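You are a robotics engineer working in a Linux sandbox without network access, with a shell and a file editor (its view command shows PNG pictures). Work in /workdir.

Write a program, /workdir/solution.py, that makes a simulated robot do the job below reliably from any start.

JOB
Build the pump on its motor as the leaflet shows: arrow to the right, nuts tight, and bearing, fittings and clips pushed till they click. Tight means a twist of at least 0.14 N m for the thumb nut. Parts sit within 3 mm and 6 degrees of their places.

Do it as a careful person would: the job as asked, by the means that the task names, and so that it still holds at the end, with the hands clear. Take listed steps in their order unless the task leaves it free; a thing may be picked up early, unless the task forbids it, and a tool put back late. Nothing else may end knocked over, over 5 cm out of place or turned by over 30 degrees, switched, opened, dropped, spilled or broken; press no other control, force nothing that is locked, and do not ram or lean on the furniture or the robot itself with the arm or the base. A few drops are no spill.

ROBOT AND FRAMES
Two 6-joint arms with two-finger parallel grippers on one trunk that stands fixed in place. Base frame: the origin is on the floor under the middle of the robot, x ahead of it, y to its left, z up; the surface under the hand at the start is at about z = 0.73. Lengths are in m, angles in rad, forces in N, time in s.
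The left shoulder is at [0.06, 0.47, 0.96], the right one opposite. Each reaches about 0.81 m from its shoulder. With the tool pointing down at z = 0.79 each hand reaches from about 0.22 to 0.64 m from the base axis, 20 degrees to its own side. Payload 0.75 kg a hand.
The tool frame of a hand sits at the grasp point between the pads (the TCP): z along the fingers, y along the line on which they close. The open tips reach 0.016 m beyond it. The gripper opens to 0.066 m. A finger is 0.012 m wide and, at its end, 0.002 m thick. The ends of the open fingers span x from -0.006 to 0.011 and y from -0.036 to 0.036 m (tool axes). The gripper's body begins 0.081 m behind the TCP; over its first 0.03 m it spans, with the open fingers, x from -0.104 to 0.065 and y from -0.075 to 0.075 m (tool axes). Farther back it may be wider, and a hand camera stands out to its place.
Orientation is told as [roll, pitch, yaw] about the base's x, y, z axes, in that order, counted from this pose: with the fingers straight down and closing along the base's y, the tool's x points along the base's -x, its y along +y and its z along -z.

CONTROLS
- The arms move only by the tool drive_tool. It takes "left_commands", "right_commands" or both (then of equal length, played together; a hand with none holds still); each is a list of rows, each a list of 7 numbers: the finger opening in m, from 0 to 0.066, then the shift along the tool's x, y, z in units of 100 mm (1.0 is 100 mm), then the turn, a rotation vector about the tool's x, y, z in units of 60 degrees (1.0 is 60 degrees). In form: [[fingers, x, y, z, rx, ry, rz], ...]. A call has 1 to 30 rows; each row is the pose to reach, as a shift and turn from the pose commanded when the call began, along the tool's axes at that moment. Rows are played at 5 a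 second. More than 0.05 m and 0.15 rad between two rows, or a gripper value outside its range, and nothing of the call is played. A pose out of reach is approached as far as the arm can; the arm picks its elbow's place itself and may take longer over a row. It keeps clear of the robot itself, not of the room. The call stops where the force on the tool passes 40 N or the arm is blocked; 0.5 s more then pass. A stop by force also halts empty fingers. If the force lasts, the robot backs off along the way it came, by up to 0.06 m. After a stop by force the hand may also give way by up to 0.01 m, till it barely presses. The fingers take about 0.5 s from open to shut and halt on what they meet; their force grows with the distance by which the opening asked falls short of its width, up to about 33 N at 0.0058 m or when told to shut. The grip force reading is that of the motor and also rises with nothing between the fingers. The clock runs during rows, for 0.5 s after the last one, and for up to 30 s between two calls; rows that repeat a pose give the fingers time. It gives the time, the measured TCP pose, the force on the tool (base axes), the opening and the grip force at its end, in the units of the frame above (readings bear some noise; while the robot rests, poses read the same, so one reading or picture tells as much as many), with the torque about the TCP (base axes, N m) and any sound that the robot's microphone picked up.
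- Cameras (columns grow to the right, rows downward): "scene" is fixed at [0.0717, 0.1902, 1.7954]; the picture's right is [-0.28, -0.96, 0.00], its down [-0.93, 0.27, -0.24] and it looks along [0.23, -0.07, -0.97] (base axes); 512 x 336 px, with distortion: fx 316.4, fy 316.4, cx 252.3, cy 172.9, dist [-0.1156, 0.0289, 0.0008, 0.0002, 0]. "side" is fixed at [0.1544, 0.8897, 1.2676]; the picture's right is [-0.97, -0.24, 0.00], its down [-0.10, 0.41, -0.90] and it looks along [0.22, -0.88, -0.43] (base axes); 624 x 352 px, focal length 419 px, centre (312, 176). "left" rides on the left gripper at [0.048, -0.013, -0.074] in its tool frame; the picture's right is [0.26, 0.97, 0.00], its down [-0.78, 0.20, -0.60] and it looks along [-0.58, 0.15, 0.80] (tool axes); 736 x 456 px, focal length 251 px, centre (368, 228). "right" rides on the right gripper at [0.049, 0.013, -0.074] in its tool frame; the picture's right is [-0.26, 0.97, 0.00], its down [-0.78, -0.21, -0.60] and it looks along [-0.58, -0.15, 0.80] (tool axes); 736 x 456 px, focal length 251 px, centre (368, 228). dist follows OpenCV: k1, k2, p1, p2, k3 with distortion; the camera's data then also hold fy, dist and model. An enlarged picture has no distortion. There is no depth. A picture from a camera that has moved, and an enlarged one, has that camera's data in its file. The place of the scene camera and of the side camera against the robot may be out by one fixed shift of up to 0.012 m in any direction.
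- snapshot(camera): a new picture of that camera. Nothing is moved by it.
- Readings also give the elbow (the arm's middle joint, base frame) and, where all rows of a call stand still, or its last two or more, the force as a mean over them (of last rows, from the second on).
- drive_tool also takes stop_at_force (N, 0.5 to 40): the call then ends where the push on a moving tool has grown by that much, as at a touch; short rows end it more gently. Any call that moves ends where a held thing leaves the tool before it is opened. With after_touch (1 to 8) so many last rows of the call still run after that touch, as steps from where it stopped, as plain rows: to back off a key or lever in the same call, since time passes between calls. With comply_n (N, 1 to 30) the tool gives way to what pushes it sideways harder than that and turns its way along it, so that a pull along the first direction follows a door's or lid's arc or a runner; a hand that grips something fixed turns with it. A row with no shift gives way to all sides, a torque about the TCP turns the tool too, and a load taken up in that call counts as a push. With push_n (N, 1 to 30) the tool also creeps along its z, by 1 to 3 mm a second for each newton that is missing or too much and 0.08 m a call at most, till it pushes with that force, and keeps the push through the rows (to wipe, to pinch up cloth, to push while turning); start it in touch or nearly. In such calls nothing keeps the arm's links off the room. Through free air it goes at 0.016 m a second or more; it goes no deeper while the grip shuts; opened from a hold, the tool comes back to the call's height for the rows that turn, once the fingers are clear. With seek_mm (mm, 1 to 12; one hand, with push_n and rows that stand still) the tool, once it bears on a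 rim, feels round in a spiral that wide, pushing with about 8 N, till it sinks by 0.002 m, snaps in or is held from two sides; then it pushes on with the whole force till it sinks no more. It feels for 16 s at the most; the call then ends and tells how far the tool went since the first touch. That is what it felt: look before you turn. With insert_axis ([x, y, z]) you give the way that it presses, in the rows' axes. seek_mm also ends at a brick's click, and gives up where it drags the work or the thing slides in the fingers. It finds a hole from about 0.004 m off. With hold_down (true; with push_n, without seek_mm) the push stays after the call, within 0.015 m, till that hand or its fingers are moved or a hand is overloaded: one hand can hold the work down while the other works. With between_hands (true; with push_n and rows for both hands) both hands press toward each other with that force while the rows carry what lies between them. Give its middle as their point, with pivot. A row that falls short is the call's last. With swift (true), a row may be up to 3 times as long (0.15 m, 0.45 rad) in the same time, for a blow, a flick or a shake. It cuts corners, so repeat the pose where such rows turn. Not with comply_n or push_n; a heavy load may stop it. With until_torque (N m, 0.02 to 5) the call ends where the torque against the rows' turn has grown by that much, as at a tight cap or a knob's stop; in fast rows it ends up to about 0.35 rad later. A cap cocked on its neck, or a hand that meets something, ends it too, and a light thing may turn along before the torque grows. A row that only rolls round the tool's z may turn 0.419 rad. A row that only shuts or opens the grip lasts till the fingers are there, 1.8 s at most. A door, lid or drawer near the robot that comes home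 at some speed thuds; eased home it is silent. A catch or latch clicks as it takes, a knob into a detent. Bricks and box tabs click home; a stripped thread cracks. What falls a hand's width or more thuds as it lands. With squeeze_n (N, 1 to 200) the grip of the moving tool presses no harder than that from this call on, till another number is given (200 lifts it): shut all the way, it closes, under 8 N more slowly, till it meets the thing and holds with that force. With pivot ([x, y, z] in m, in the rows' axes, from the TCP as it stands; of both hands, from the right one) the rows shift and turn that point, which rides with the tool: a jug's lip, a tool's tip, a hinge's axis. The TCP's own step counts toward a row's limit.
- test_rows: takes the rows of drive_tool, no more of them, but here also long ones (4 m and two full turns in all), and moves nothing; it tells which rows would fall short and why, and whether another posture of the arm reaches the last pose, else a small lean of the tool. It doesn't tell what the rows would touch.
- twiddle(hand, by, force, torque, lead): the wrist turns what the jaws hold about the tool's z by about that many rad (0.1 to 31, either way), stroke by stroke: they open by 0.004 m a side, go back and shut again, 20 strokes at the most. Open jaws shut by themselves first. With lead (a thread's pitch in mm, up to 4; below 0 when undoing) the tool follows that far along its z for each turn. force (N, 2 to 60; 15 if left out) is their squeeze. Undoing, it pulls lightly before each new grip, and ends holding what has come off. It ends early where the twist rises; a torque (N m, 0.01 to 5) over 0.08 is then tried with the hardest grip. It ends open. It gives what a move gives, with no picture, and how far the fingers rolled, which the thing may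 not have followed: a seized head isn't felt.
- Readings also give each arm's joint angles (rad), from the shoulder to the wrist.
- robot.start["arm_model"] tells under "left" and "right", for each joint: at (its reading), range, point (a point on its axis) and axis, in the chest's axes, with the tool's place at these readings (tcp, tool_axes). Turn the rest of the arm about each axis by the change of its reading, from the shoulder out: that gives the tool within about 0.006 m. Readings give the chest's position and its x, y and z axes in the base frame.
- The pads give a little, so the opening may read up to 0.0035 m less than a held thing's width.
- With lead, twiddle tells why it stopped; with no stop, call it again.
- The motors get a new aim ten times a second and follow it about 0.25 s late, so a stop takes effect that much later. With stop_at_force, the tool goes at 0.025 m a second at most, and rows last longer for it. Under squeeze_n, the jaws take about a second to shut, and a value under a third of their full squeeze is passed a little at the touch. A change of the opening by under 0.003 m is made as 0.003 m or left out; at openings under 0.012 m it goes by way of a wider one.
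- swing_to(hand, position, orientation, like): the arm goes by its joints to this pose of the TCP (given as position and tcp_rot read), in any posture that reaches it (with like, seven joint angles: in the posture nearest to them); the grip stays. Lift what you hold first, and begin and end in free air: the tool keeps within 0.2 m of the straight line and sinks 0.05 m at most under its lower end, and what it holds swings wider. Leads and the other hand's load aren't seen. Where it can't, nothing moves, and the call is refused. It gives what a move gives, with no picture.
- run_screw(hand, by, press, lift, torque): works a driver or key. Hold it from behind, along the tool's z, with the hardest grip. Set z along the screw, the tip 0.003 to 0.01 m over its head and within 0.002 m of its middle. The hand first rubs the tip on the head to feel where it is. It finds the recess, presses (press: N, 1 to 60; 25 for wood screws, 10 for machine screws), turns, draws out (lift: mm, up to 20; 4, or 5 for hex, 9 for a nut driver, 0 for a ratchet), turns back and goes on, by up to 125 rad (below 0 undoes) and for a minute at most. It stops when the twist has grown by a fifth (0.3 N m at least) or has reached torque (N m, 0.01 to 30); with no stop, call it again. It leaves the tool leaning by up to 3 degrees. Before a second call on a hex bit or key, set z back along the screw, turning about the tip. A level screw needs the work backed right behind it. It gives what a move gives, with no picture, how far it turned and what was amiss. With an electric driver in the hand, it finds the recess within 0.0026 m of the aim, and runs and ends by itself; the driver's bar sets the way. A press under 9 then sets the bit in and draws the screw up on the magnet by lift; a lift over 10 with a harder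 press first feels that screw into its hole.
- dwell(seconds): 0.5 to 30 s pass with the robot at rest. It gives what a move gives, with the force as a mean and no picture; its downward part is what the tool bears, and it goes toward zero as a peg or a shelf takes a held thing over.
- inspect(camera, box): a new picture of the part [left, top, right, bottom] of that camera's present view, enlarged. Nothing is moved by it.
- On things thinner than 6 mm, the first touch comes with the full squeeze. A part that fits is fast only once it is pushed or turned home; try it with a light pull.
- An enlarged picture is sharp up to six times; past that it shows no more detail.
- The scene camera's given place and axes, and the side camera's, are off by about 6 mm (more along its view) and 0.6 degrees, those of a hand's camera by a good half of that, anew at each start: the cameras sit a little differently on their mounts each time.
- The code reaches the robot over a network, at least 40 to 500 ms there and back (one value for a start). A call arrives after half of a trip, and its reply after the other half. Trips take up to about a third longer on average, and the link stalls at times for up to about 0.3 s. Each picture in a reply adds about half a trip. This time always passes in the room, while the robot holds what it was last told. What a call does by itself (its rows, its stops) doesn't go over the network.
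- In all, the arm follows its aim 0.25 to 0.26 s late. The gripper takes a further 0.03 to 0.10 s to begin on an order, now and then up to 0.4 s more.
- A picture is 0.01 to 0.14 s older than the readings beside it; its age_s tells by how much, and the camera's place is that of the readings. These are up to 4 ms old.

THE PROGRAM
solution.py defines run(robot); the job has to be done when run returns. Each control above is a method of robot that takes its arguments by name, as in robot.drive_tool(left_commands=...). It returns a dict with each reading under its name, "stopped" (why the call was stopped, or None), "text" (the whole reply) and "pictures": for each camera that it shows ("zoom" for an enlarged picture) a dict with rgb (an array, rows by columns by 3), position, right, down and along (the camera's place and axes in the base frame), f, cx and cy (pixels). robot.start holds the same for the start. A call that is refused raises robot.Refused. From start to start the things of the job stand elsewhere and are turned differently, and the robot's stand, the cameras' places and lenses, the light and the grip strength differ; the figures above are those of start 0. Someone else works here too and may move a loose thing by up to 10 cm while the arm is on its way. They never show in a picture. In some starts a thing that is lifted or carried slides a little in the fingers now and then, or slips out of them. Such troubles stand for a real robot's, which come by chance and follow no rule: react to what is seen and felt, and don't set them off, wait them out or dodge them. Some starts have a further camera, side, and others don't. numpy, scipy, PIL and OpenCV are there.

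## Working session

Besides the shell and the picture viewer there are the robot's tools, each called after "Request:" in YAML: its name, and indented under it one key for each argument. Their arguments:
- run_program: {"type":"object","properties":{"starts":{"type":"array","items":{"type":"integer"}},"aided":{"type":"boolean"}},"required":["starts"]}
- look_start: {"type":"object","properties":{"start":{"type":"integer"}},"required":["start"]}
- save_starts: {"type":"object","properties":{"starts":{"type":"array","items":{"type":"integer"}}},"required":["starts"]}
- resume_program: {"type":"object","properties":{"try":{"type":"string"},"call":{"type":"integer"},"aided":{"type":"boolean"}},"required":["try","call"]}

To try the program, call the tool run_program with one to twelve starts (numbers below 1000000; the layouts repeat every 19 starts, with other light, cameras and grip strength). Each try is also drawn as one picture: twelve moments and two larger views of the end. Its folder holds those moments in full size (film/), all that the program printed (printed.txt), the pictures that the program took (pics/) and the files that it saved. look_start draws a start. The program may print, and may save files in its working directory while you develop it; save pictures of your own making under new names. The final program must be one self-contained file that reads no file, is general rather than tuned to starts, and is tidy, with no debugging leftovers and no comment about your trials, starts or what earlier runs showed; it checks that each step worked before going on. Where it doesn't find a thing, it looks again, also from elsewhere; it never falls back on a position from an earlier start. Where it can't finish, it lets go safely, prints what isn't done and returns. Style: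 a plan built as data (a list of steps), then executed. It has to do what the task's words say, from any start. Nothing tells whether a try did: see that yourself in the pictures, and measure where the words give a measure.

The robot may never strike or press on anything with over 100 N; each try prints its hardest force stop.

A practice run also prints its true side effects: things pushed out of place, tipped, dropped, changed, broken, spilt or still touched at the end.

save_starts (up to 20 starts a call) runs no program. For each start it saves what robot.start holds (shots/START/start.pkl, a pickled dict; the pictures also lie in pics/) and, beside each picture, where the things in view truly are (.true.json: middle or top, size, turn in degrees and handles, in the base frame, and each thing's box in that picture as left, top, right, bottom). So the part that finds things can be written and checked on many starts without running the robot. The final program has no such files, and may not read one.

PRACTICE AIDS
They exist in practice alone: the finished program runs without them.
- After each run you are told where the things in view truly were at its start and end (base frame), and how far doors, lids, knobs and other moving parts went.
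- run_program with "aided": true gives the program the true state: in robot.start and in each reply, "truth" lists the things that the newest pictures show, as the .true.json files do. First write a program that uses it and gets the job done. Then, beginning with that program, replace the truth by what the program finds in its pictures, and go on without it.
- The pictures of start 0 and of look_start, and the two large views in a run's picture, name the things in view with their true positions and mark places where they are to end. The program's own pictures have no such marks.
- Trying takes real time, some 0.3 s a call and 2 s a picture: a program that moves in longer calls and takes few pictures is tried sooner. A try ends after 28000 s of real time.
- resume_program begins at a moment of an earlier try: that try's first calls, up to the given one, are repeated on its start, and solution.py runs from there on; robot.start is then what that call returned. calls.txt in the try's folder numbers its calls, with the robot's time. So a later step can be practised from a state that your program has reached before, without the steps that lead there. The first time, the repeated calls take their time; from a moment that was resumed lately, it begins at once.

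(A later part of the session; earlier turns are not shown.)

```bash
cd /workdir && cat src/b_geom.py src/c_shape.py src/e_models.py; cat dev/hook.py dev/x_a.py dev/x_full.py dev/x_t.py dev/final.py dev/show.sh dev/env.py dev/sum.sh
```

```text
# ---------------------------------------------------------------- frames


def unit(v):
    v = np.asarray(v, float)
    return v / np.maximum(np.linalg.norm(v, axis=-1, keepdims=True), 1e-12)


def norm(v):
    return float(np.linalg.norm(v))


def wrap(angle):
    return (angle + np.pi) % (2 * np.pi) - np.pi


def rot(vector):
    return cv2.Rodrigues(np.asarray(vector, float))[0]


def rotvec(matrix):
    return Rotation.from_matrix(matrix[:3, :3]).as_rotvec()


def frame(rotation=None, origin=(0, 0, 0)):
    pose = np.eye(4)
    if rotation is not None:
        pose[:3, :3] = rotation[:3, :3]
    pose[:3, 3] = origin
    return pose


def shift(x=0.0, y=0.0, z=0.0):
    return frame(None, (x, y, z))


def turn(vector):
    return frame(rot(vector))


def inv(pose):
    return frame(pose[:3, :3].T, -pose[:3, :3].T @ pose[:3, 3])


def apply(pose, points):
    return np.asarray(points, float) @ pose[:3, :3].T + pose[:3, 3]


def moved(pose, step):
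    """The pose shifted by step[:3] and turned about its origin by step[3:], in the outer axes."""
    step = np.concatenate([step, np.zeros(6 - len(step))])
    return frame(rot(step[3:]) @ pose[:3, :3], pose[:3, 3] + step[:3])


def gap(pose, start):
    """The step that moves start to pose."""
    return np.concatenate([pose[:3, 3] - start[:3, 3], rotvec(pose[:3, :3] @ start[:3, :3].T)])


def blend(start, end, share):
    return moved(start, share * gap(end, start))


def align(a, b):
    """The smallest turn that takes direction a to direction b."""
    axis = np.cross(a, b)
    if norm(axis) < 1e-9 and np.dot(a, b) < 0:
        return rot(np.pi * unit(np.cross(a, X if abs(a[0]) < 0.9 * norm(a) else Y)))
    return rot(unit(axis) * np.arctan2(norm(axis), np.dot(a, b)))


def angle_between(a, b):
    return float(np.arctan2(norm(np.cross(a, b)), np.dot(a, b)))


def heading(v):
    return float(np.arctan2(v[1], v[0]))


def cross_matrix(v):
    return np.array([[0, -v[2], v[1]], [v[2], 0, -v[0]], [-v[1], v[0], 0]])


def spread(shifts, turns, axes=None, lever=None):
    """Covariance of a step, from deviations along the given axes; the turns act through a lever."""
    sigma = np.concatenate([np.broadcast_to(shifts, 3), np.broadcast_to(turns, 3)])
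    root = np.diag(sigma)
    if axes is not None:
        root = np.kron(np.eye(2), axes[:3, :3]) @ root
    if lever is not None:
        root[:3] -= cross_matrix(lever) @ root[3:]
    return root @ root.T
# ---------------------------------------------------------------- edge models


def circle(radius, count, centre=(0, 0), phase=0.0):
    angle = phase + np.arange(count) * 2 * np.pi / count
    return np.column_stack([np.cos(angle), np.sin(angle)]) * radius + centre


def corners(half):
    return [(half, half), (-half, half), (-half, -half), (half, -half)]


class Shape:
    """Sharp edges, round outlines and convex solids of a thing. Built in mm, kept in m."""

    def __init__(self):
        self.points, self.tangents = np.zeros((0, 3)), np.zeros((0, 3))
        self.cones, self.balls, self.solids, self.hulls = [], [], [], []

    def edge(self, points, tangents):
        self.points = np.vstack([self.points, np.asarray(points) * MM])
        self.tangents = np.vstack([self.tangents, unit(tangents)])
        return self

    def line(self, a, b):
        a, b = np.asarray(a, float), np.asarray(b, float)
        count = max(2, int(norm(b - a) / 0.9 + 0.37))
        share = (np.arange(count)[:, None] + 1) / (count + 1)
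        return self.edge(a + share * (b - a), np.tile(b - a, (count, 1)))

    def loop(self, polygon, z):
        for a, b in zip(polygon, [*polygon[1:], polygon[0]]):
            self.line((*a, z), (*b, z))
        return self

    def ring(self, radius, z, centre=(0, 0), keep=None):
        rim = circle(1.0, max(16, 4 * int(radius * 1.8 + 0.37)), phase=0.05)
        rim = rim if keep is None else rim[keep(rim)]
        return self.edge(np.column_stack([rim * radius + centre, np.full(len(rim), z)]),
                         np.column_stack([-rim[:, 1], rim[:, 0], np.zeros(len(rim))]))

    def solid(self, points):
        points = np.asarray(points, float) * MM
        planes = ConvexHull(points).equations
        self.solids.append(planes[np.unique(planes.round(5), axis=0, return_index=True)[1]])
        self.hulls.append(points)
        return self

    def block(self, polygon, low, high):
        return self.solid([(*p, z) for p in polygon for z in (low, high)])

    def prism(self, polygon, low, high):
        for p in polygon:
            self.line((*p, low), (*p, high))
        return self.loop(polygon, low).loop(polygon, high).block(polygon, low, high)

    def flank(self, r0, z0, r1, z1, centre=(0, 0)):
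        self.cones.append((shift(*np.multiply((*centre, z0), MM)), r0 * MM, r1 * MM, (z1 - z0) * MM))
        return self

    def drum(self, r0, z0, r1, z1, centre=(0, 0), rims=(True, True)):
        ends = ((r0, z0), (r1, z1))
        for (r, z), drawn in zip(ends, rims):
            if drawn:
                self.ring(r, z, centre)
        sides = 12 if r0 < 3 else 24
        self.solid([(*p, z) for r, z in ends for p in circle(r, sides, centre)])
        return self.flank(r0, z0, r1, z1, centre)

    def ball(self, radius, centre):
        self.balls.append((np.multiply(centre, MM), radius * MM))
        return self

    def slab(self, half, radius, low, high, rims=(True, True)):
        """A square plate with round corners."""
        inner = half - radius
        for z in itertools.compress((low, high), rims):
            for s in (-half, half):
                self.line((-inner, s, z), (inner, s, z)).line((s, -inner, z), (s, inner, z))
            for c in corners(inner):
                self.ring(radius, z, c, lambda rim: np.all(rim * c > 0, axis=1))
        for c in corners(inner):
            self.flank(radius, low, radius, high, c)
        return self.block([p for c in corners(inner) for p in circle(radius, 12, c)], low, high)

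    def add(self, other, pose=np.eye(4), edges=True):
        if edges:
            self.points = np.vstack([self.points, apply(pose, other.points)])
            self.tangents = np.vstack([self.tangents, other.tangents @ pose[:3, :3].T])
            self.cones += [(pose @ cone[0], *cone[1:]) for cone in other.cones]
            self.balls += [(apply(pose, centre), radius) for centre, radius in other.balls]
        self.solids += [planes @ inv(pose) for planes in other.solids]
        self.hulls += [apply(pose, hull) for hull in other.hulls]
        return self

    def narrowed(self, share):
        """The shape squeezed along its x to that share of its width, without its round outlines."""
        shape, scale = Shape(), np.array([share, 1, 1])
        for hull in self.hulls:
            shape.solid(hull * scale / MM)
        return shape.edge(self.points * scale / MM, self.tangents * scale)

    def outline(self, eye):
        """Points and tangents of the edges and of the round outlines as they lie for this eye."""
        points, tangents = [self.points], [self.tangents]
        for pose, r0, r1, length in self.cones:
            local = apply(inv(pose), eye)
            cosine = (r0 - (r0 - r1) / length * local[2]) / max(norm(local[:2]), 1e-9)
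            count = max(1, int(length / 0.9 / MM + 0.37))
            share = (np.arange(count)[:, None] + 0.5) / count
            for side in (-1, 1):
                angle = heading(local) + side * np.arccos(np.clip(cosine, -1, 1))
                out = np.array([np.cos(angle), np.sin(angle), 0]) * (abs(cosine) < 0.95)
                along = (r1 - r0) * out + length * Z
                points.append(apply(pose, r0 * out + share * along))
                tangents.append(np.tile(pose[:3, :3] @ unit(along), (count, 1)))
        for centre, radius in self.balls:
            axes, rim = align(Z, eye - centre)[:, :2], circle(1.0, 20)
            points.append(centre + radius * rim @ axes.T)
            tangents.append(rim[:, ::-1] * (-1, 1) @ axes.T)
        return np.vstack(points), np.vstack(tangents)

    def hides(self, points, eye, grown):
        """Which of the points lie behind or in a solid that is grown by so much."""
        hidden = np.zeros(len(points), bool)
        rays = eye - points
        for planes, hull in zip(self.solids, self.hulls):
            centre = hull.mean(axis=0)
            size = np.linalg.norm(hull - centre, axis=1).max() + 2 * abs(grown)
            near = np.flatnonzero(~hidden & (np.linalg.norm(np.cross(centre - points, unit(rays)), axis=1) < size))
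            rate = rays[near] @ planes[:, :3].T + 1e-12
            meet = (grown - planes[:, 3] - points[near] @ planes[:, :3].T) / rate
            enter = np.where(rate < 0, meet, 0).max(axis=1, initial=0)
            leave = np.where(rate > 0, meet, 1).min(axis=1, initial=1)
            hidden[near] = enter < leave
        return hidden

    def clearance(self, points):
        """About how far the nearest of the points is from the solids."""
        return min(float((p[:, :3] @ points.T + p[:, 3:]).max(axis=0).min(initial=1)) for p in self.solids)

    def vertices(self):
        return np.vstack(self.hulls)

    def cloud(self, spacing):
        """Points spread over the solids' faces, corners first."""
        points = list(self.hulls)
        for hull in self.hulls:
            for triangle in hull[ConvexHull(hull).simplices]:
                count = int(np.ptp(triangle, axis=0).max() / spacing * 1.5) + 1
                a, b = np.triu_indices(count + 1)
                points.append(np.column_stack([a, b - a, count - b]) @ triangle / count)
        points = np.vstack(points)
        return points[np.unique(np.floor(points / spacing) @ (1, 2 ** 12, 2 ** 24), return_index=True)[1]]
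# ---------------------------------------------------------------- the gripper, the motor and the parts

TIP = np.array([2.4, 0.0, 16.0]) * MM
WIDEST = 0.066
STUDS, STUD_TOP = corners(22), 0.1667
BORES = circle(16, 4)


def box(x0, x1, y0, y1):
    return [(x0, y0), (x1, y0), (x1, y1), (x0, y1)]


def finger(side):
    """One shut finger in the tool's frame: a wedge with a window, on its carriage."""
    def spot(x, z, outer=False):
        return x, side * (min(2.1 + 0.43 * (16 - z), 25) if outer else 0.14 + 0.1 * (16 - z)), z
    tip, root = [(-2.7, 16), (7.4, 16)], [(-18.1, -28), (15.8, -28)]
    shape = Shape().line(spot(*tip[0]), spot(*tip[1])).line(spot(*tip[1], True), spot(*root[1], True))
    for a, b in [*zip(tip, root), ((1.1, -1.9), (-8.0, -28)), ((1.1, -1.9), (6.3, -28))]:
        shape.line(spot(*a), spot(*b))
    heel = [(-18.1, -28), (16, -29), (26, -36), (30, -45), (27, -53), (-24, -46), (-22, -55)]
    for outline in (tip + root, heel, box(-19, 20, -76, -50)):
        shape.solid([spot(*corner, outer) for corner in outline for outer in (False, True)])
    return shape


FINGERS = {side: finger(side) for side in (-1, 1)}
PALM = (Shape().block(box(-21, 22, -75, 75), -106, -74).block(box(-35, 35, -38, 38), -235, -100)
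        .block(box(-106, -30, -28, 28), -140, -92).block(box(22, 67, -27, 27), -112, -62))


def fingers(opening):
    return Shape().add(FINGERS[-1], shift(y=-opening / 2)).add(FINGERS[1], shift(y=opening / 2))


def studs_shape():
    shape = Shape()
    for stud in STUDS:
        shape.drum(2.5, 90, 2.5, 164, stud, rims=(False, False)).ball(2.5, (*stud, 163.9))
    return shape


def motor_shape():
    shape = Shape().drum(38, 8, 38, 32).drum(29.5, 32, 29.5, 85, rims=(True, False)).slab(29, 5, 85, 90)
    shape.drum(4, 90, 4, 100.2, rims=(False, True)).ring(3.2, 101)
    for screw in box(-45, 45, -52, 52):
        shape.ring(4.5, 9, screw)
    return shape.add(MOTOR_STUDS)


def plate_shape(low, high, rings=()):
    shape = Shape().slab(29, 5.1, low, high)
    for radius, centres in [(3.1, STUDS), *rings]:
        for centre in centres:
            shape.ring(radius, high, centre)
    return shape


def bearing_shape():
    shape = Shape().drum(14.5, 0, 14.5, 13.5).drum(14.5, 13.5, 13.8, 14, rims=(False, False))
    for radius in (13.2, 10.2, 8.95, 4.2):
        shape.ring(radius, 14)
    return shape


def cartridge_shape():
    shape = Shape().drum(4.5, 0, 6, 1.5, rims=(True, False)).drum(6, 1.5, 6, 16.4)
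    return shape.drum(6, 16.4, 5.4, 17, rims=(False, False)).drum(4.7, 17, 3.9, 18)


def cover_shape():
    arrow = [(19.2, 0), (3.9, 9.3), (3.9, 3.15), (-17.1, 3.15), (-17.1, -3.15), (3.9, -3.15), (3.9, -9.3)]
    shape = plate_shape(0, 30).loop(arrow, 30.6)
    port = Shape().drum(9, 29, 9, 37, rims=(True, False)).drum(11.5, 37, 11.5, 40).ring(6.6, 40)
    for side in (-1, 1):
        shape.add(port, frame(rot(side * 90 * DEG * Y), (0, 0, 15 * MM)))
    return shape


def nut_shape():
    shape = Shape().drum(6, 0, 6, 4.2).ring(10, 4.2).ring(10, 13.6).ring(9.6, 14).flank(10.25, 5, 10.25, 13)
    shape.solid([(*p, z) for r, z in ((10, 4.2), (10, 13.6), (9.6, 14)) for p in circle(r, 24)])
    return shape.ring(2.85, 14).ring(2.85, 0)


def fitting_shape():
    shape = Shape().drum(4.7, 0, 6.2, 1.5).drum(6.2, 1.5, 6.2, 10, rims=(False, True))
    shape.ring(6.3, 3.9).ring(6.3, 5.8).drum(11.1, 10, 11.1, 13).drum(9, 13, 9, 18)
    shape.prism(circle(13.86, 6, phase=30 * DEG), 18, 30).drum(6.1, 30, 6.1, 37)
    return shape.drum(6.9, 37, 6, 44).drum(6.9, 44, 6, 51).drum(6.4, 51, 4.9, 54)


def clip_shape():
    flat = Shape().prism(box(-14, 14, 21.6, 34), -6.5, 6.5)
    for low, high in ((3.6, 6.5), (-6.5, -3.6)):
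        flat.prism(box(-14, 14, 18, 21.6), low, high)
        for s in (-1, 1):
            flat.prism([(14 * s, 0), (14 * s, 18), (9.6 * s, 18), (9.6 * s, 2.8), (11.6 * s, 0)], low, high)
    return Shape().add(flat, turn(90 * DEG * X))


def holder_shape():
    shape = Shape().prism(corners(52), 0, 6)
    for nest in corners(26):
        shape.drum(9, 6, 9, 10, nest).ring(6.6, 10, nest)
    return shape


MOTOR_STUDS = studs_shape()
MOTOR_BODY, MOTOR_PLATE = motor_shape(), Shape().prism(box(-55, 55, -62, 62), 0, 8)
MOTOR = Shape().add(MOTOR_BODY).add(MOTOR_PLATE)
MOTOR_CLOUD = MOTOR.cloud(0.003)
LEAFLET_HALF, LEAFLET_SLOPE = 0.212, np.array([0.5, 0.0, 0.866])
LEAFLET = Shape().solid([(x, y, z) for x, z in ((0, 0), (152, 263), (170, 0)) for y in (-212, 212)])
BASE_PLATE = Shape().block(box(-300, 178, -602, 602), 778, 838)
import os,pickle,time,sys,json
sys.path.insert(0,'/workdir/dev')
np.set_printoptions(precision=2,suppress=True,linewidth=200)
KK=np.array([1000]*3+[57.3]*3)
_out=open('out.txt','w'); _t0=time.time(); _calls=[0]
def log(*a):
    print(f'[{_calls[0]} {time.time()-_t0:.0f}s]',*a,file=_out); _out.flush()
def draw(view,items,gamma=0.7,blockers=None):
    im=(255*(view.rgb[:,:,::-1]/255.)**gamma).astype(np.uint8).copy()
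    for shape,pose in items:
        t=Trace(shape,pose,view,blockers).search(3)
        if not len(t.points): continue
        m,w=t.misses(pose,1.5)
        for p,ww in zip(t.pixels,w): cv2.circle(im,(int(p[0]*16),int(p[1]*16)),18,(0,255,0) if ww>0.3 else (255,0,255),-1,cv2.LINE_AA,4)
< truncated lines 376-397 >
...PEG_SAMPLING_FACTOR_444])[1],v.f,v.centre,v.pose)
def keep_scan(g,marked):
    os.makedirs('fits',exist_ok=True); _n[0]+=1
    px,d=g.view.project(GRID); im=(255*(sample(g.view.rgb,px)[:,:,::-1]/255.)**.7).astype(np.uint8); im[~g.view.holds(px)|(d<.05)]=0
    im=np.ascontiguousarray(im); cv2.drawContours(im,cv2.findContours(marked,cv2.RETR_LIST,cv2.CHAIN_APPROX_NONE)[0],-1,(0,255,0),1)
    cv2.imwrite(f'fits/{_n[0]:04d}_scan.jpg',im[::-1,::-1],[1,88]); log('scan',_n[0],g.wood)
def note(name,fit): log(name,drawfit(fit,name),f's={fit.support:.2f} z={fit.surprise:.1f} n={fit.count}',fit.pose[:3,3]*1000)
def start_no(): return int(os.getcwd().split('start')[-1].split('_')[0])
def true_things():
    import glob; out={}
    for f in glob.glob(f'/workdir/shots/{start_no()%19}/pics/*.true.json'):
        for t in json.load(open(f))['things']: out[(t['name'],tuple(t['centre']))]=t
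    return list(out.values())
def check_things(things):
    left=list(things)
    for t in true_things():
        c=np.array(t['centre']); near=[x for x in left if norm((x.middle()-c)[:2])<.02 and x.kind is not HOLDER]
        if not near: log('MISSING',t['name'],c); continue
        x=min(near,key=lambda x:norm(x.middle()-c)); left.remove(x)
        tilt=angle_between(x.pose[:3,2],Z)/DEG
        log('ok ' if x.kind.name.split()[-1] in t['name'] and abs(tilt-t['tilt'])<20 else 'WRONG',t['name'],x.kind.name,(x.middle()-c)*1000,t['tilt'],round(tilt))
    for x in left: log('EXTRA',x.kind.name,x.middle()*1000)
KN={k.name:k for k in KINDS}
def save(w,tag,extra=None):
    T=lambda t:t and (t.kind.name,t.pose,t.width)
    d=dict(start=w.robot.first,calls=_calls[0],nearest=w.bench.nearest,E=w.errors.__dict__,things=[T(t) for t in w.bench.things],built={k:T(t) for k,t in w.eyes.built.items()},
           leaflet=w.bench.furniture.hulls[1:],arms=[dict(fr={k:v for k,v in a.friction.__dict__.items() if k!='linkage'},aim=a.aim,jaws=a.jaws,camera=a.camera,held=T(a.held)) for a in w.arms],extra=extra)
    pickle.dump(d,open(f'state_{tag}.pkl','wb')); log('SAVED',tag,'call',_calls[0],'clock',w.robot.last.get('clock'))
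def restore(robot,path):
    d=pickle.load(open(path,'rb')); now=robot.start; robot.start=robot.first=d['start']; w=Workshop(robot); _calls[0]=d['calls']
    T=lambda t:t and Thing(KN[t[0]],t[1],t[2])
    w.errors.__dict__.update(d['E']); w.bench.things=[T(t) for t in d['things']]; w.bench.nearest=d.get('nearest',.25); w.eyes.built={k:T(t) for k,t in d['built'].items()}; w.eyes.rebuild()
    if d['leaflet']: w.bench.furnish(Shape().solid(d['leaflet'][0]/MM))
    for a,x in zip(w.arms,d['arms']):
        a.friction.__dict__.update(x['fr']); a.aim,a.jaws,a.camera,a.held=x['aim'],x['jaws'],x['camera'],T(x['held'])
        if 'left_opening' in now: a.read(now)
    if 'left_opening' not in now:
        r=robot.dwell(seconds=.5); [a.read(r) for a in w.arms]
    return w,d['extra']
def zoom(w,name,cam='side',point=None,r=.06):
    p=w.robot.first['pictures'].get(cam)
    if p is None: return
    v=View(p); px,d=v.project(apply(w.errors.motor(),.12*Z) if point is None else point); h=max(r*v.f/d,v.size[1]/12); hw=h*v.size[0]/v.size[1]
    px=np.clip(px,(hw,h),v.size-(hw,h)); z=w.robot.inspect(camera=cam,box=[int(x) for x in(px[0]-hw,px[1]-h,px[0]+hw,px[1]+h)])['pictures']['zoom']
    _n[0]+=1; cv2.imwrite(f'fits/{_n[0]:04d}_{cam}_{name}.jpg',(255*(np.asarray(z['rgb'])[:,:,::-1]/255.)**.7).astype(np.uint8)); log('zoom',_n[0],name)
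os.makedirs('fits',exist_ok=True)
VERBOSE=[False]
def trace_move(arm,goal,before,way):
    if VERBOSE[0]:
        J=arm.linkage.jacobian(arm.joints); f=lambda v:' '.join(f'{x:6.1f}' for x in v*1000)
        log('   want',f(goal-before),'| over',f(arm.joints-goal),'| mm',f(J[:3]@(arm.joints-goal)),'| E',f(arm.friction.state[:3]),'| mu',arm.friction.state[18:])
_sb=[0]
def setback(w,e):
    _sb[0]+=1; log('SETBACK',e)
    if not isinstance(e,Setback):
        import traceback; log('CRASH',traceback.format_exc())
    try: zoom(w,'setback'); save(w,f'setback{_sb[0]}')
    except Exception as x: log('nosave',x)
def tr(w,name='nut',z=.85):
    return [(x['centre'],x['yaw'],x['tilt']) for x in getattr(w.robot,'truth',[]) if name in x['name'] and x['centre'][2]>z]
def bends(arm):
    tau=-arm.linkage.jacobian(arm.joints).T@np.append(arm.force,arm.torque); d=arm.aim-arm.joints-arm.friction.offset(arm.joints)
    log('   BEND',(d*1000).round(),'tau',tau.round(2),'F',arm.force.round(1),arm.torque)
def do(w,steps,tries=6):
    for step in steps:
        log('STEP',step.name); j=step.joint(w,step)
        try: w.persist(j.work,j.recover,tries)
        except Setback as e: log('FAILED',e); return
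        zoom(w,'done'); save(w,step.name.replace(' ','_'))
    return True
def begin(robot):
    w=Workshop(Proxy(robot)); w.persist(w.calibrate); w.persist(w.survey); check_things(w.bench.things); save(w,'survey'); return w
def other_views(w,arm,point,tag,looks=((0,.9,.17),(.7,.8,.17),(-.6,.7,.18)),r=.045,own=True):
    o=w.arms[arm is w.arms[0]]; V=[]
    pts=point+np.array([(x,y,z) for x in(-1,1) for y in(-1,1) for z in(-1,1)])*r*.6
    if own: v=arm.look(pts,.003); V.append(pack(v.placed(inv(w.errors.motor())@arm.tool()@v.pose)))
    for yaw,lean,d in looks:
        axes=leaning(heading(point-o.linkage.shoulder)+yaw*o.outward,lean); ray=axes@o.camera[:3,:3]@unit([0,-.42,1])
        try: travel(w.bench,o,within_reach(o,frame(axes,point-ray*d-axes@o.camera[:3,3])))
        except Setback as e: log(e); continue
        v=o.look(pts,.003); V.append(pack(v.placed(inv(w.errors.motor())@o.tool()@v.pose)))
    pickle.dump((V,arm.held and inv(w.errors.motor())@arm.tool()@arm.held.pose),open(f'views_{tag}.pkl','wb')); w.park(o)
def run(robot):
    w=begin(robot); do(w,PLAN,10); w.persist(w.stand_down,patience=3); zoom(w,'end')
def run(robot):
    w=Workshop(Proxy(robot))
    for arm in w.arms:
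        log('slack',arm.linkage.slack(arm.tool()),arm.joints)
        if arm.linkage.slack(arm.tool())<0.008:
            arm.unbend(PARKED[arm.side]); log(w.robot.last['text']); log(arm.joints,arm.aim,arm.tool()[:3,3])
        w.park(arm); w.eyes.find_fingers(arm); arm.grip(WIDEST); log(arm.joints,arm.aim,arm.tool()[:3,3])
    for arm in w.arms:
        g=frame(FINGERS_DOWN,(0.37,0.05*arm.outward,1.06)); w.go(arm,g); log(gap(arm.tool(),within_reach(arm,g))*KK)
"""Builds the self-contained solution.py from src, without the development calls."""
import ast,glob,re,sys
DEV={'log','note','keep_scan','trace_move','setback','bends'}
text='\n\n'.join(open(f).read().rstrip('\n')+'\n' for f in sorted(glob.glob('/workdir/src/*.py')))
lines=text.split('\n'); drop=set()
for node in ast.walk(ast.parse(text)):
    if isinstance(node,ast.Expr) and isinstance(node.value,ast.Call) and getattr(node.value.func,'id',None) in DEV:
        drop|=set(range(node.lineno-1,node.end_lineno))
out='\n'.join(l for i,l in enumerate(lines) if i not in drop)
ast.parse(out); assert not re.search(r'\bKK\b|\btr\(',out)
open(sys.argv[1] if len(sys.argv)>1 else '/workdir/solution.py','w').write(out); print(len(out.split('\n')),'lines; longest',max(map(len,out.split('\n'))))
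show () 
{ 
    awk -v a=$2 -v b=$3 '{n=substr($1,2)+0} n>=a&&n<=b' runs/$1/out.txt | grep -v "${4:-\] sight\|\] load\|\] scan\|\] patch\|zoom}" | cut -c1-${W:-190} | sed 's/  */ /g'
}
import glob,sys,pickle,os,json,time
for _f in sorted(glob.glob('/workdir/src/*.py')):
    exec(compile(open(_f).read(),_f,'exec'),globals())
np.set_printoptions(precision=3,suppress=True,linewidth=170)
sys.path.insert(0,'/workdir/dev')
from mont import mont
def draw(view,items,gamma=0.7,blockers=None):
    im=(255*(view.rgb[:,:,::-1]/255.)**gamma).astype(np.uint8).copy()
    for shape,pose in items:
        t=Trace(shape,pose,view,blockers).search(3)
        if not len(t.points): continue
        m,w=t.misses(pose,1.5)
        for p,ww in zip(t.pixels,w):
            cv2.circle(im,(int(p[0]*16),int(p[1]*16)),20,(0,255,0) if ww>0.3 else (255,0,255),-1,cv2.LINE_AA,4)
    return im
def loadlog(n):
    d=glob.glob(f'/workdir/runs/{n:03d}_*')[0]
    return pickle.load(open(d+'/log.pkl','rb'))
def zooms(log): return [r['pictures']['zoom'] for n,k,r in log if n=='inspect']
def fitparams(build,params,free,views,poses,cov,iters=4,reach=(12,8,5,3,3),blockers=None,sig=2.0):
    """joint fit of shape parameters and one pose per view"""
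    params=dict(params); p0=dict(params); pri=list(poses); poses=list(poses); hold=np.linalg.inv(cov)
    for R in reach:
        sh=build(**params); alts=[build(**{**params,k:params[k]+1e-3}) for k in free]
        n=len(free); N=n+6*len(views)
        data=[]
        for v,P in zip(views,poses):
            t=Trace(sh,P,v,blockers,spacing=3).search(R); eye=apply(inv(P),v.pose[:3,3])
            base=sh.outline(eye)[0]
            D=np.array([(a.outline(eye)[0][t.index]-t.points)/1e-3 if len(a.outline(eye)[0])==len(base) else 0*t.points for a in alts]).reshape(n,len(t.index),3)
            data.append((t,t.points.copy(),D))
        dp=np.zeros(n)
        for scale in np.geomspace(.6*R,max(.25*R,.8),6):
            H=np.zeros((N,N)); g=np.zeros(N); H[:n,:n]+=np.eye(n)/sig**2; g[:n]+=np.array([p0[k]-params[k] for k in free]-dp)/sig**2
            for i,(t,pts,D) in enumerate(data):
                t.points=pts+np.tensordot(dp,D,1); P=poses[i]
                m,w=t.misses(P,scale); J=t.jacobian(P); Jp=np.einsum('ij,kij->ik',J[:,:3]@P[:3,:3],D)
                A=np.zeros((len(m),N)); A[:,:n]=Jp; A[:,n+6*i:n+6*i+6]=J
                H+=(A.T*w)@A/scale**2; g+=(A.T*w)@m/scale**2
                s=slice(n+6*i,n+6*i+6); H[s,s]+=hold; g[s]+=hold@gap(pri[i],P)
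            d=np.linalg.solve(H,g); dp+=d[:n]
            poses=[moved(P,d[n+6*i:n+6*i+6]) for i,P in enumerate(poses)]
        for k,x in zip(free,dp): params[k]+=x
    sd=np.sqrt(np.diag(np.linalg.inv(H))[:n])
    print(', '.join(f'{k}={params[k]:.2f}({s:.2f})' for k,s in zip(free,sd)))
    return params,poses
def fitgen(items,p,free,sig,reach=(12,8,5,3,3),blockers=None,verbose=True):
    """items(p)->[(shape,pose,view)]; numeric fit of the named parameters"""
    p=dict(p); p0=dict(p); s=np.array([sig.get(k,2.) if isinstance(sig,dict) else sig for k in free])
    for R in reach:
        base=items(p); alts=[items({**p,k:p[k]+1e-3}) for k in free]; data=[]
        for i,(sh,P,v) in enumerate(base):
            t=Trace(sh,P,v,blockers,spacing=3).search(R)
            if not len(t.points): continue
            J=np.zeros((len(t.points),len(free))); n0=len(sh.outline(apply(inv(P),v.pose[:3,3]))[0])
            for j,a in enumerate(alts):
                sh2,P2,v2=a[i]; o=sh2.outline(apply(inv(P2),v2.pose[:3,3]))[0]
                if len(o)==n0: J[:,j]=((v2.project(apply(P2,o[t.index]))[0]-t.pixels)*t.normals).sum(1)/1e-3
            data.append((t,P,J,t.offsets.copy()))
        dp=np.zeros(len(free))
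        for scale in np.geomspace(.6*R,max(.25*R,.8),7):
            H=np.diag(1/s**2); g=(np.array([p0[k]-p[k] for k in free])-dp)/s**2; W=[]
            for t,P,J,o in data:
                t.offsets=o-(J@dp)[:,None]; m,w=t.misses(P,scale); H=H+(J.T*w)@J/scale**2; g=g+(J.T*w)@m/scale**2; W.append(w.mean())
            dp+=np.linalg.solve(H,g)
        for k,x in zip(free,dp): p[k]+=x
    sd=np.sqrt(np.diag(np.linalg.inv(H)))
    if verbose: print(', '.join(f'{k}={p[k]:.2f}({x:.2f})' for k,x in zip(free,sd)),'| support',np.round(W,2))
    return p
def P6(p,n): return frame(rot(np.array([p[n+k] for k in 'abc'])*DEG),np.array([p[n+k] for k in 'xyz'])*MM)
def scatter(xs,ys,title='',size=(310,230),cols=None,lines=False):
    im=np.full((size[1],size[0],3),255,np.uint8); xs=np.asarray(xs,float); ys=np.asarray(ys,float)
    x0,x1,y0,y1=xs.min(),xs.max()+1e-9,ys.min(),ys.max()+1e-9
    P=lambda x,y:(int(10+(x-x0)/(x1-x0)*(size[0]-20)),int(size[1]-10-(y-y0)/(y1-y0)*(size[1]-35)))
    cv2.line(im,P(0,y0),P(0,y1),(200,200,200)); cv2.line(im,P(x0,0),P(x1,0),(200,200,200))
    for k,(x,y) in enumerate(zip(xs,ys)):
        cv2.circle(im,P(x,y),2,cols[k] if cols is not None else (0,0,0),-1)
        if lines and k: cv2.line(im,P(xs[k-1],ys[k-1]),P(x,y),(150,150,150))
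    cv2.putText(im,f'{title} x[{x0:.1f},{x1:.1f}] y[{y0:.1f},{y1:.1f}]',(3,12),0,.38,(0,0,180),1); cv2.rectangle(im,(0,0),size,(0,0,0))
    return im
def note(*a): pass
def keep_scan(*a): pass
log=print
def bends(*a): pass
def tr(*a): return []
KK=np.array([1000]*3+[57.3]*3)
def unpack(p):
    v=object.__new__(View); v.__dict__.update(rgb=cv2.imdecode(p[0],1),f=p[1],centre=p[2],pose=p[3],size=np.array([736,456]),cache={}); return v
def truth(s):
    out={}
    for f in glob.glob(f'/workdir/shots/{s%19}/pics/*.true.json'):
        for t in json.load(open(f))['things']: out[(t['name'],tuple(t['centre']))]=t
    return list(out.values())
def pic(run,n):
    f=glob.glob(f'/workdir/runs/{run}/pics/{n:03d}_*.png')[0]; d=json.load(open(f[:-3]+'json')); d['rgb']=cv2.imread(f)[:,:,::-1].copy()
    return d
KN={k.name:k for k in KINDS}
def trace_move(*a): pass
def state(path):
    class R: pass
    d=pickle.load(open(path,'rb')); r=R(); r.start=d['start']; w=Workshop(r); T=lambda t:t and Thing(KN[t[0]],t[1],t[2])
    w.errors.__dict__.update(d['E']); w.bench.things=[T(t) for t in d['things']]; w.bench.nearest=d.get('nearest',.25); w.eyes.built={k:T(t) for k,t in d['built'].items()}; w.eyes.rebuild()
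    if d['leaflet']: w.bench.furnish(Shape().solid(d['leaflet'][0]/MM))
    for a,x in zip(w.arms,d['arms']): a.friction.__dict__.update(x['fr']); a.aim,a.jaws,a.camera,a.held=x['aim'],x['jaws'],x['camera'],T(x['held'])
    return w
def on_pump(w,run,n,shape=None):
    """view posed in the motor frame"""
    v=View(pic(run,n)); M=w.errors.motor()
    f=locate(shape or w.eyes.pump,[v],[moved(M,(0,0,0,*t)) for t in tilts(4*DEG)],spread(.03,5*DEG),.04,tries=6)
    return v.placed(inv(f.pose)@v.pose),f.support
def setback(w,e): print('SETBACK',e)
_th={}
def picfor(run,n):
    """number of the picture behind fit n"""
    small=lambda im:cv2.resize(im,(46,28),interpolation=cv2.INTER_AREA).astype(np.float32)
    cache=f'/workdir/runs/{run}/thumbs.pkl'
    if run not in _th:
        if os.path.exists(cache): _th[run]=pickle.load(open(cache,'rb'))
        else:
            _th[run]={int(os.path.basename(f).split('_')[0]):small(255*(cv2.imread(f)/255.)**.7) for f in glob.glob(f'/workdir/runs/{run}/pics/*.png') if 'scene' not in f and 'side' not in f}
            pickle.dump(_th[run],open(cache,'wb'))
    t=small(cv2.imread(glob.glob(f'/workdir/runs/{run}/fits/{n:04d}_*')[0]))
    return min(_th[run],key=lambda k:np.median(np.abs(_th[run][k]-t))+.2*np.abs(_th[run][k]-t).mean())
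#!/bin/bash
for d in /workdir/runs/$1_*; do echo "== $(basename $d): $(grep -c 'SAVED' $d/out.txt) saved; last: $(grep SAVED $d/out.txt | grep -v setback | tail -1 | cut -d' ' -f4); snaps $(grep -c "'snap'" $d/out.txt)"; awk '/ STEP /{s=$4" "$5" "$6} /SETBACK|FAILED|CRASH|WRONG|MISSING|EXTRA/||(/ROBOT/&&!/snap/){print "  <"s"> " substr($0,1,170)}' $d/out.txt | sed 's/  */ /g'; done
```

```bash
cd /workdir && cat src/d_view.py; python3 dev/final.py; wc -l solution.py; cp solution.py dev/final_057.py
```

```text
# ---------------------------------------------------------------- pictures and model fitting

BINS = 12


class View:
    """A picture without distortion, and its camera's pose in some frame."""

    def __init__(self, picture, pose=None):
        self.rgb = np.asarray(picture["rgb"])
        self.f, self.centre = picture["f"], np.array([picture["cx"], picture["cy"]]) - 0.5
        self.size = np.array(self.rgb.shape[1::-1])
        axes = np.array([picture["right"], picture["down"], picture["along"]]).T
        self.pose = frame(Rotation.from_matrix(axes).as_matrix(), picture["position"]) if pose is None else pose
        self.cache = {}

    def placed(self, pose):
        view = object.__new__(View)
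        view.__dict__.update(self.__dict__, pose=pose)
        return view

    def project(self, points):
        local = apply(inv(self.pose), points)
        depth = np.maximum(local[..., 2:], 1e-4)
        return self.centre + self.f * local[..., :2] / depth, depth[..., 0]

    def rays(self, pixels):
        flat = (np.asarray(pixels, float) - self.centre) / self.f
        return np.concatenate([flat, np.ones_like(flat[..., :1])], axis=-1) @ self.pose[:3, :3].T

    def on_plane(self, pixels, z):
        rays = self.rays(pixels)
        return self.pose[:3, 3] + rays * (z - self.pose[2, 3]) / np.minimum(rays[..., 2:], -1e-6)

    def holds(self, pixels, border=3):
        return np.all((pixels > border) & (pixels < self.size - 1 - border), axis=-1)

    def smooth(self):
        if "smooth" not in self.cache:
            self.cache["smooth"] = cv2.GaussianBlur(self.rgb.astype(np.float32), (0, 0), 1.0)
        return self.cache["smooth"]

    def colours(self, points):
        return sample(self.smooth(), self.project(points)[0][None])[0]

    def slopes(self):
        """The picture's slopes along columns and rows, in units of its grain."""
        if "slopes" not in self.cache:
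            mix = np.array([[1, 1, 1], [1.5, -1.5, 0], [0.75, 0.75, -1.5]], np.float32)
            image = np.sqrt(self.smooth() + 12) @ mix.T
            pair = [cv2.Sobel(image, cv2.CV_32F, *order, ksize=3) for order in ((1, 0), (0, 1))]
            grain = np.quantile(np.sqrt((pair[0] ** 2 + pair[1] ** 2).sum(axis=2))[::3, ::3], 0.4)
            self.cache["slopes"] = [slope / max(float(grain), 0.4) for slope in pair]
        return self.cache["slopes"]

    def responses(self, cell):
        """For each direction a coarse map of how clearly an edge runs across it nearby."""
        if cell not in self.cache:
            gx, gy = self.slopes()
            xx, yy, xy = (cv2.blur((a * b).sum(axis=2), (3, 3)) for a, b in ((gx, gx), (gy, gy), (gx, gy)))
            strength = np.sqrt(np.hypot(xx - yy, 2 * xy))
            clear = (strength ** 2 / (strength ** 2 + 16)).astype(np.float32)
            direction = 0.5 * np.arctan2(2 * xy, xx - yy)
            maps = []
            for k in range(BINS):
                facing = np.clip((np.cos(2 * (direction - k * np.pi / BINS)) - 0.7) / 0.25, 0, 1)
                near = cv2.dilate((clear * facing).astype(np.float32), np.ones((cell | 1, cell | 1)))
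                near = cv2.GaussianBlur(near, (0, 0), 0.45 * cell)
                maps.append(near[cell // 2::cell, cell // 2::cell])
            maps = np.array(maps)
            self.cache[cell] = maps - 0.5 * cv2.blur(maps.mean(axis=0), (5, 5))
        return self.cache[cell]


def sample(image, pixels):
    return cv2.remap(image, pixels.astype(np.float32), None, cv2.INTER_LINEAR, borderMode=cv2.BORDER_REPLICATE)


class Trace:
    """The model's edge points that a view should show, and the picture's edges beside them."""

    def __init__(self, shape, pose, view, blockers=None, spacing=5, border=4):
        eye = view.pose[:3, 3]
        own_eye = apply(inv(pose), eye)
        points, tangents = shape.outline(own_eye)
        pixels, depth = view.project(apply(pose, points))
        along = view.project(apply(pose, points + 1e-4 * tangents))[0] - pixels
        length = np.linalg.norm(along, axis=1) * depth / view.f / 1e-4
        index = np.flatnonzero(view.holds(pixels, border) & (depth > 0.01) & (length > 0.15))
        index = index[~shape.hides(points[index], own_eye, -0.06 * MM)]
        if blockers is not None:
            index = index[~blockers.hides(apply(pose, points[index]), eye, 0.8 * MM)]
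        cells = np.floor(pixels[index] / spacing) @ (1, 4096)
        index = index[np.sort(np.unique(cells, return_index=True)[1])]
        self.view, self.index, self.points = view, index, points[index]
        self.pixels, self.normals = pixels[index], unit(along[index])[:, ::-1] * (1, -1)
        self.offsets = self.strengths = np.zeros((0, 1))

    def search(self, reach):
        if not len(self.points):
            return self
        steps = np.arange(-reach - 1, reach + 2)
        nx, ny = self.normals.T[:, :, None, None]
        line = self.pixels[:, None] + steps[:, None] * self.normals[:, None]
        beside = self.normals[:, None, ::-1] * (1, -1)
        gx, gy = (sum(sample(g, line + k * beside) for k in (-2, 0, 2)) / 3 for g in self.view.slopes())
        across = np.linalg.norm(gx * nx + gy * ny, axis=2)
        askew = np.linalg.norm(gx * ny - gy * nx, axis=2)
        before, here, after = across[:, :-2], across[:, 1:-1], across[:, 2:]
        peak = (here >= before) & (here > after) & (here > 1.7) & (askew[:, 1:-1] < 0.5 * here + 0.4)
        strength = np.where(peak & self.view.holds(line[:, 1:-1], 1), here, 0)
        fine = steps[1:-1] + 0.5 * (before - after) / np.minimum(before - 2 * here + after, -1e-6)
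        best = np.argsort(-strength, axis=1)[:, :4]
        self.strengths = np.take_along_axis(strength, best, axis=1)
        self.offsets = np.take_along_axis(fine, best, axis=1)
        return self

    def misses(self, pose, scale):
        """For each point the distance in pixels to its likeliest edge, and that edge's weight."""
        pixels = self.view.project(apply(pose, self.points))[0]
        miss = self.offsets - ((pixels - self.pixels) * self.normals).sum(axis=1, keepdims=True)
        clear = self.strengths ** 2 / (self.strengths ** 2 + 9)
        rank = self.strengths / (self.strengths.max(axis=1, keepdims=True) + 1e-9)
        weight = clear * rank ** 0.3 * np.exp(-0.5 * np.minimum(miss / scale, 30) ** 2)
        best = np.arange(len(miss)), weight.argmax(axis=1)
        return miss[best], weight[best]

    def jacobian(self, pose):
        view, points = self.view, apply(pose, self.points)
        local = apply(inv(view.pose), points)
        slope = np.column_stack([self.normals, -(self.normals * local[:, :2]).sum(axis=1) / local[:, 2]])
        slope = view.f / local[:, 2:] * slope @ view.pose[:3, :3].T
        return np.hstack([slope, np.cross(points - pose[:3, 3], slope)])


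class Fit:
    """A model's pose, drawn onto the pictures' edges from a guess and held by a prior."""

    def __init__(self, shape, views, guess, prior, cov, blockers=None, reaches=(10, 5, 3)):
        self.pose, hold = guess, np.linalg.inv(cov)
        for reach in reaches:
            self.traces = [Trace(shape, self.pose, v, blockers).search(reach) for v in views]
            traces = [t for t in self.traces if len(t.points)]
            for scale in np.geomspace(0.6 * reach, max(0.25 * reach, 1.0), 5):
                info, pull = hold.copy(), hold @ gap(prior, self.pose)
                for trace in traces:
                    miss, weight = trace.misses(self.pose, scale)
                    rows = trace.jacobian(self.pose)
                    weighted = rows.T * weight / (2.0 * scale) ** 2
                    info += weighted @ rows
                    pull += weighted @ miss
                self.pose = moved(self.pose, np.linalg.solve(info, pull))
        weights = np.concatenate([t.misses(self.pose, 1.5)[1] for t in traces] + [np.zeros(0)])
        off = gap(self.pose, prior)
        self.cov, self.count = np.linalg.inv(info), len(weights)
        self.support = float(weights.sum() / (len(weights) + 8))
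        self.surprise = float(np.sqrt(off @ hold @ off))
        self.merit = self.support - 0.004 * self.surprise ** 2


def slides(shape, pose, view, reach, blockers=None, cell=4, count=3):
    """The best places for the model when it slides across the picture, as (score, pose)."""
    trace = Trace(shape, pose, view, blockers, spacing=2 * cell, border=-reach // 2)
    if len(trace.points) < 6:
        return []
    span = int(reach / cell) + 1
    pad = 2 * span + 2
    maps = np.pad(view.responses(cell), ((0, 0), (pad, pad), (pad, pad)), constant_values=0.1)
    bins = np.round(np.arctan2(*trace.normals.T[::-1]) * BINS / np.pi).astype(int) % BINS
    cells = np.round((trace.pixels - cell // 2) / cell).astype(int) + pad - span
    score = sum(maps[k, v:v + 2 * span + 1, u:u + 2 * span + 1] for k, (u, v) in zip(bins, cells))
    score = (score / (len(bins) + 4)).astype(np.float32)
    peaks = np.argwhere(score >= cv2.dilate(score, np.ones((5, 5))))
    middle, depth = view.project(apply(pose, trace.points.mean(axis=0)))
    found = []
    for v, u in sorted(peaks, key=lambda p: -score[tuple(p)])[:count]:
        slide = view.rays(middle + (np.array([u, v]) - span) * cell) - view.rays(middle)
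        found.append((float(score[v, u]), moved(pose, slide * depth)))
    return found


def locate(shape, views, guesses, cov, reach, blockers=None, tries=4, prior=None, cell=4, reaches=(16, 10, 5, 3)):
    """The best fit of the model within about `reach` metres of one of the guesses."""
    view, starts = views[0], []
    for guess in guesses:
        pixels = int(min(reach * view.f / view.project(guess[:3, 3])[1], 300)) + 4
        starts += [(*found, guess) for found in slides(shape, guess, view, pixels, blockers, cell)]
    starts.sort(key=lambda start: -start[0])
    starts = [s for s in starts[:tries] if s[0] > 0.7 * starts[0][0]] or [(0, guesses[0], guesses[0])]
    fits = [Fit(shape, views, pose, guess if prior is None else prior, cov, blockers, reaches)
            for _, pose, guess in starts]
    return max(fits, key=lambda fit: fit.merit)
2397 lines; longest 125
2396 solution.py
```

```bash
cd /workdir && source dev/show.sh; show 057_start39 650 700 "XXXX" | cut -c1-200; ls runs/057_start39/fits | awk -F_ '$1>=440 && $1<=470' | tr '\n' ' '
```

```text
[651 1124s] scan 425 [ 4.51 0.26 -0.38]
[651 1124s] patch [ 483.26 -121.47 738. ] 1412 [ 0.53 -0.18] []
[651 1124s] patch [ 500.29 -141.99 738. ] 357 [ 0.49 -0.11] ['cartridge', 'cartridge', 'cartridge']
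[652 1125s] [('cartridge', 0.09), ('cartridge', 0.1), ('cartridge', 0.06)]
[652 1125s] cartridge 426 s=0.11 z=0.8 n=119 [ 506.35 -156.32 733.51]
[652 1125s] patch [ 465.8 -110.83 748. ] 430 [ 0.58 -0.24] ['cartridge', 'cartridge', 'cartridge']
[653 1126s] [('cartridge', 0.14), ('cartridge', 0.17), ('cartridge', 0.16)]
[653 1126s] cartridge 427 s=0.19 z=1.5 n=122 [ 479.73 -123.71 751.11]
[653 1126s] patch [ 630.67 -176.05 738. ] 512 [-0.13 0.2 ] ['bearing', 'fitting']
[654 1127s] [('bearing', 0.17), ('fitting', 0.17)]
[654 1127s] bearing 428 s=0.25 z=1.8 n=105 [ 648.15 -155.77 729.15]
[654 1127s] patch [ 632.02 -190.18 738. ] 255 [-0.13 0.2 ] ['bearing']
[655 1128s] [('bearing', 0.11)]
[655 1128s] bearing 429 s=0.20 z=1.6 n=112 [ 652.64 -181.55 728.28]
[655 1128s] patch [ 629.18 -160.42 738. ] 240 [-0.14 0.2 ] ['bearing']
[656 1129s] [('bearing', 0.18)]
[656 1129s] bearing 430 s=0.21 z=1.4 n=200 [ 644.74 -149.7 731.88]
[656 1129s] patch [ 496.77 -103.21 738. ] 328 [-0.06 0.15] ['bearing']
[657 1130s] [('bearing', 0.13)]
[657 1130s] bearing 431 s=0.13 z=1.3 n=429 [ 497.51 -117.45 726.95]
[657 1130s] patch [ 550.69 -314.34 738. ] 125 [-0.48 0.64] []
[658 1131s] sight 432 s=0.75 z=2.1 n=192 [ 529.05 -213.39 728.39]
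[660 1133s] sight 433 s=0.76 z=2.2 n=198 [ 530. -214.31 727.71]
[660 1133s] miss [ 3.74 1.63 23.06]
[662 1134s] sight 434 s=0.80 z=0.5 n=196 [ 530.45 -213.02 729.71]
[662 1134s] miss [ 1.41 0.94 -0.92]
[663 1136s] grip 0.0182
[665 1139s] load 435 s=0.80 z=0.4 n=139 [ 5.59 -0.18 22.53]
[665 1139s] held [-0.18 -1.13 0.21 0.11 -0.06 -0.03] [ 1.25 -0.18 -0.71 -0.02 0.1 0. ]
[668 1150s] load 436 s=0.79 z=0.4 n=129 [ 5.48 -0.26 22.52]
[668 1150s] sight 437 s=0.61 z=3.0 n=696 [ 412.84 -108. 732.82]
[668 1150s] J [ 6.3 -6.7 21.1 -0.8 0.5 -0. ] F [3. 3. 0.] [([0.426, -0.084, 0.92], -24.0, 0)]
[670 1153s] load 438 s=0.79 z=0.3 n=129 [ 5.55 -0.23 22.51]
[670 1153s] sight 439 s=0.64 z=4.1 n=718 [ 412.59 -107.21 733.7 ]
[670 1153s] J [ 1.1 -0.8 25.3 -0.1 0.1 0. ] F [-1. -0. -0.] [([0.432, -0.08, 0.924], -24.0, 1)]
[672 1155s] load 440 s=0.77 z=0.4 n=129 [ 5.57 -0.26 22.46]
[672 1155s] sight 441 s=0.58 z=1.5 n=614 [ 412.06 -108.22 732.72]
[672 1155s] J [ 0. -0.1 10.4 0.1 0.1 -0. ] F [ 2. 2. -0.] [([0.433, -0.078, 0.909], -24.0, 1)]
[674 1157s] load 442 s=0.75 z=0.4 n=128 [ 5.6 -0.24 22.44]
[674 1158s] sight 443 s=0.57 z=1.6 n=575 [ 412.22 -107.77 733.06]
[674 1158s] J [-0.9 0. 5.3 0.2 0.1 0. ] F [ 2. 2. -0.] [([0.433, -0.078, 0.904], -24.0, 1)]
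[676 1165s] twist 0.72 0.014 [0.4 0.1 0.6] [([0.431, -0.073, 0.906], 78.0, 1)]
[678 1167s] ROBOT drive_tool None [('heard', 'thud')]
[680 1169s] sight 444 s=0.61 z=3.9 n=576 [ 412.03 -107.67 732.83]
[680 1169s] sight 445 s=0.11 z=2.5 n=181 [431.28 -87.27 891.21]
[683 1174s] sight 446 s=0.46 z=4.3 n=920 [ 411. -107.57 732.86]
[683 1174s] sight 447 s=0.10 z=2.4 n=122 [433.78 -86.11 884.07]
[686 1179s] sight 448 s=0.73 z=5.3 n=633 [ 409.24 -110.29 732.33]
[686 1179s] sight 449 s=0.07 z=1.0 n=127 [433.95 -86.43 893.62]
[689 1184s] sight 450 s=0.59 z=2.5 n=845 [ 411.7 -107.99 733.66]
[689 1184s] sight 451 s=0.12 z=1.2 n=129 [434.11 -87.99 892.96]
[692 1189s] sight 452 s=0.67 z=3.8 n=650 [ 411.62 -108.46 733.14]
[692 1189s] sight 453 s=0.09 z=1.5 n=124 [434.63 -87.84 893.94]
[695 1194s] sight 454 s=0.60 z=3.6 n=552 [ 410.17 -108.47 732.7 ]
[695 1194s] sight 455 s=0.12 z=3.1 n=176 [430.8 -86.78 888.81]
[698 1199s] sight 456 s=0.74 z=3.4 n=499 [ 411.65 -108.63 732.77]
[698 1199s] sight 457 s=0.07 z=0.8 n=121 [433.66 -86.61 892.8 ]
[700 1201s] sight 458 s=0.64 z=3.3 n=773 [ 411.7 -108.69 731.74]
[700 1201s] perch 459 s=0.57 z=3.0 n=50 [ 412.41 -148.73 875.77]
[700 1201s] SETBACK the thumb nut 1 isn't seen in its place
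0440_load.jpg 0441_sight.jpg 0442_load.jpg 0443_sight.jpg 0444_sight.jpg 0445_sight.jpg 0446_sight.jpg 0447_sight.jpg 0448_sight.jpg 0449_sight.jpg 0450_sight.jpg 0451_sight.jpg 0452_sight.jpg 0453_sight.jpg 0454_sight.jpg 0455_sight.jpg 0456_sight.jpg 0457_sight.jpg 0458_sight.jpg 0459_perch.jpg 0460_side_setback.jpg 0461_scan.jpg 0462_diaphragm.jpg 0463_cartridge.jpg 0464_cartridge.jpg 0465_sight.jpg 0466_side_setback.jpg 0467_scan.jpg 0468_thumb_nut.jpg 0469_thumb_nut.jpg 0470_thumb_nut.jpg 
```

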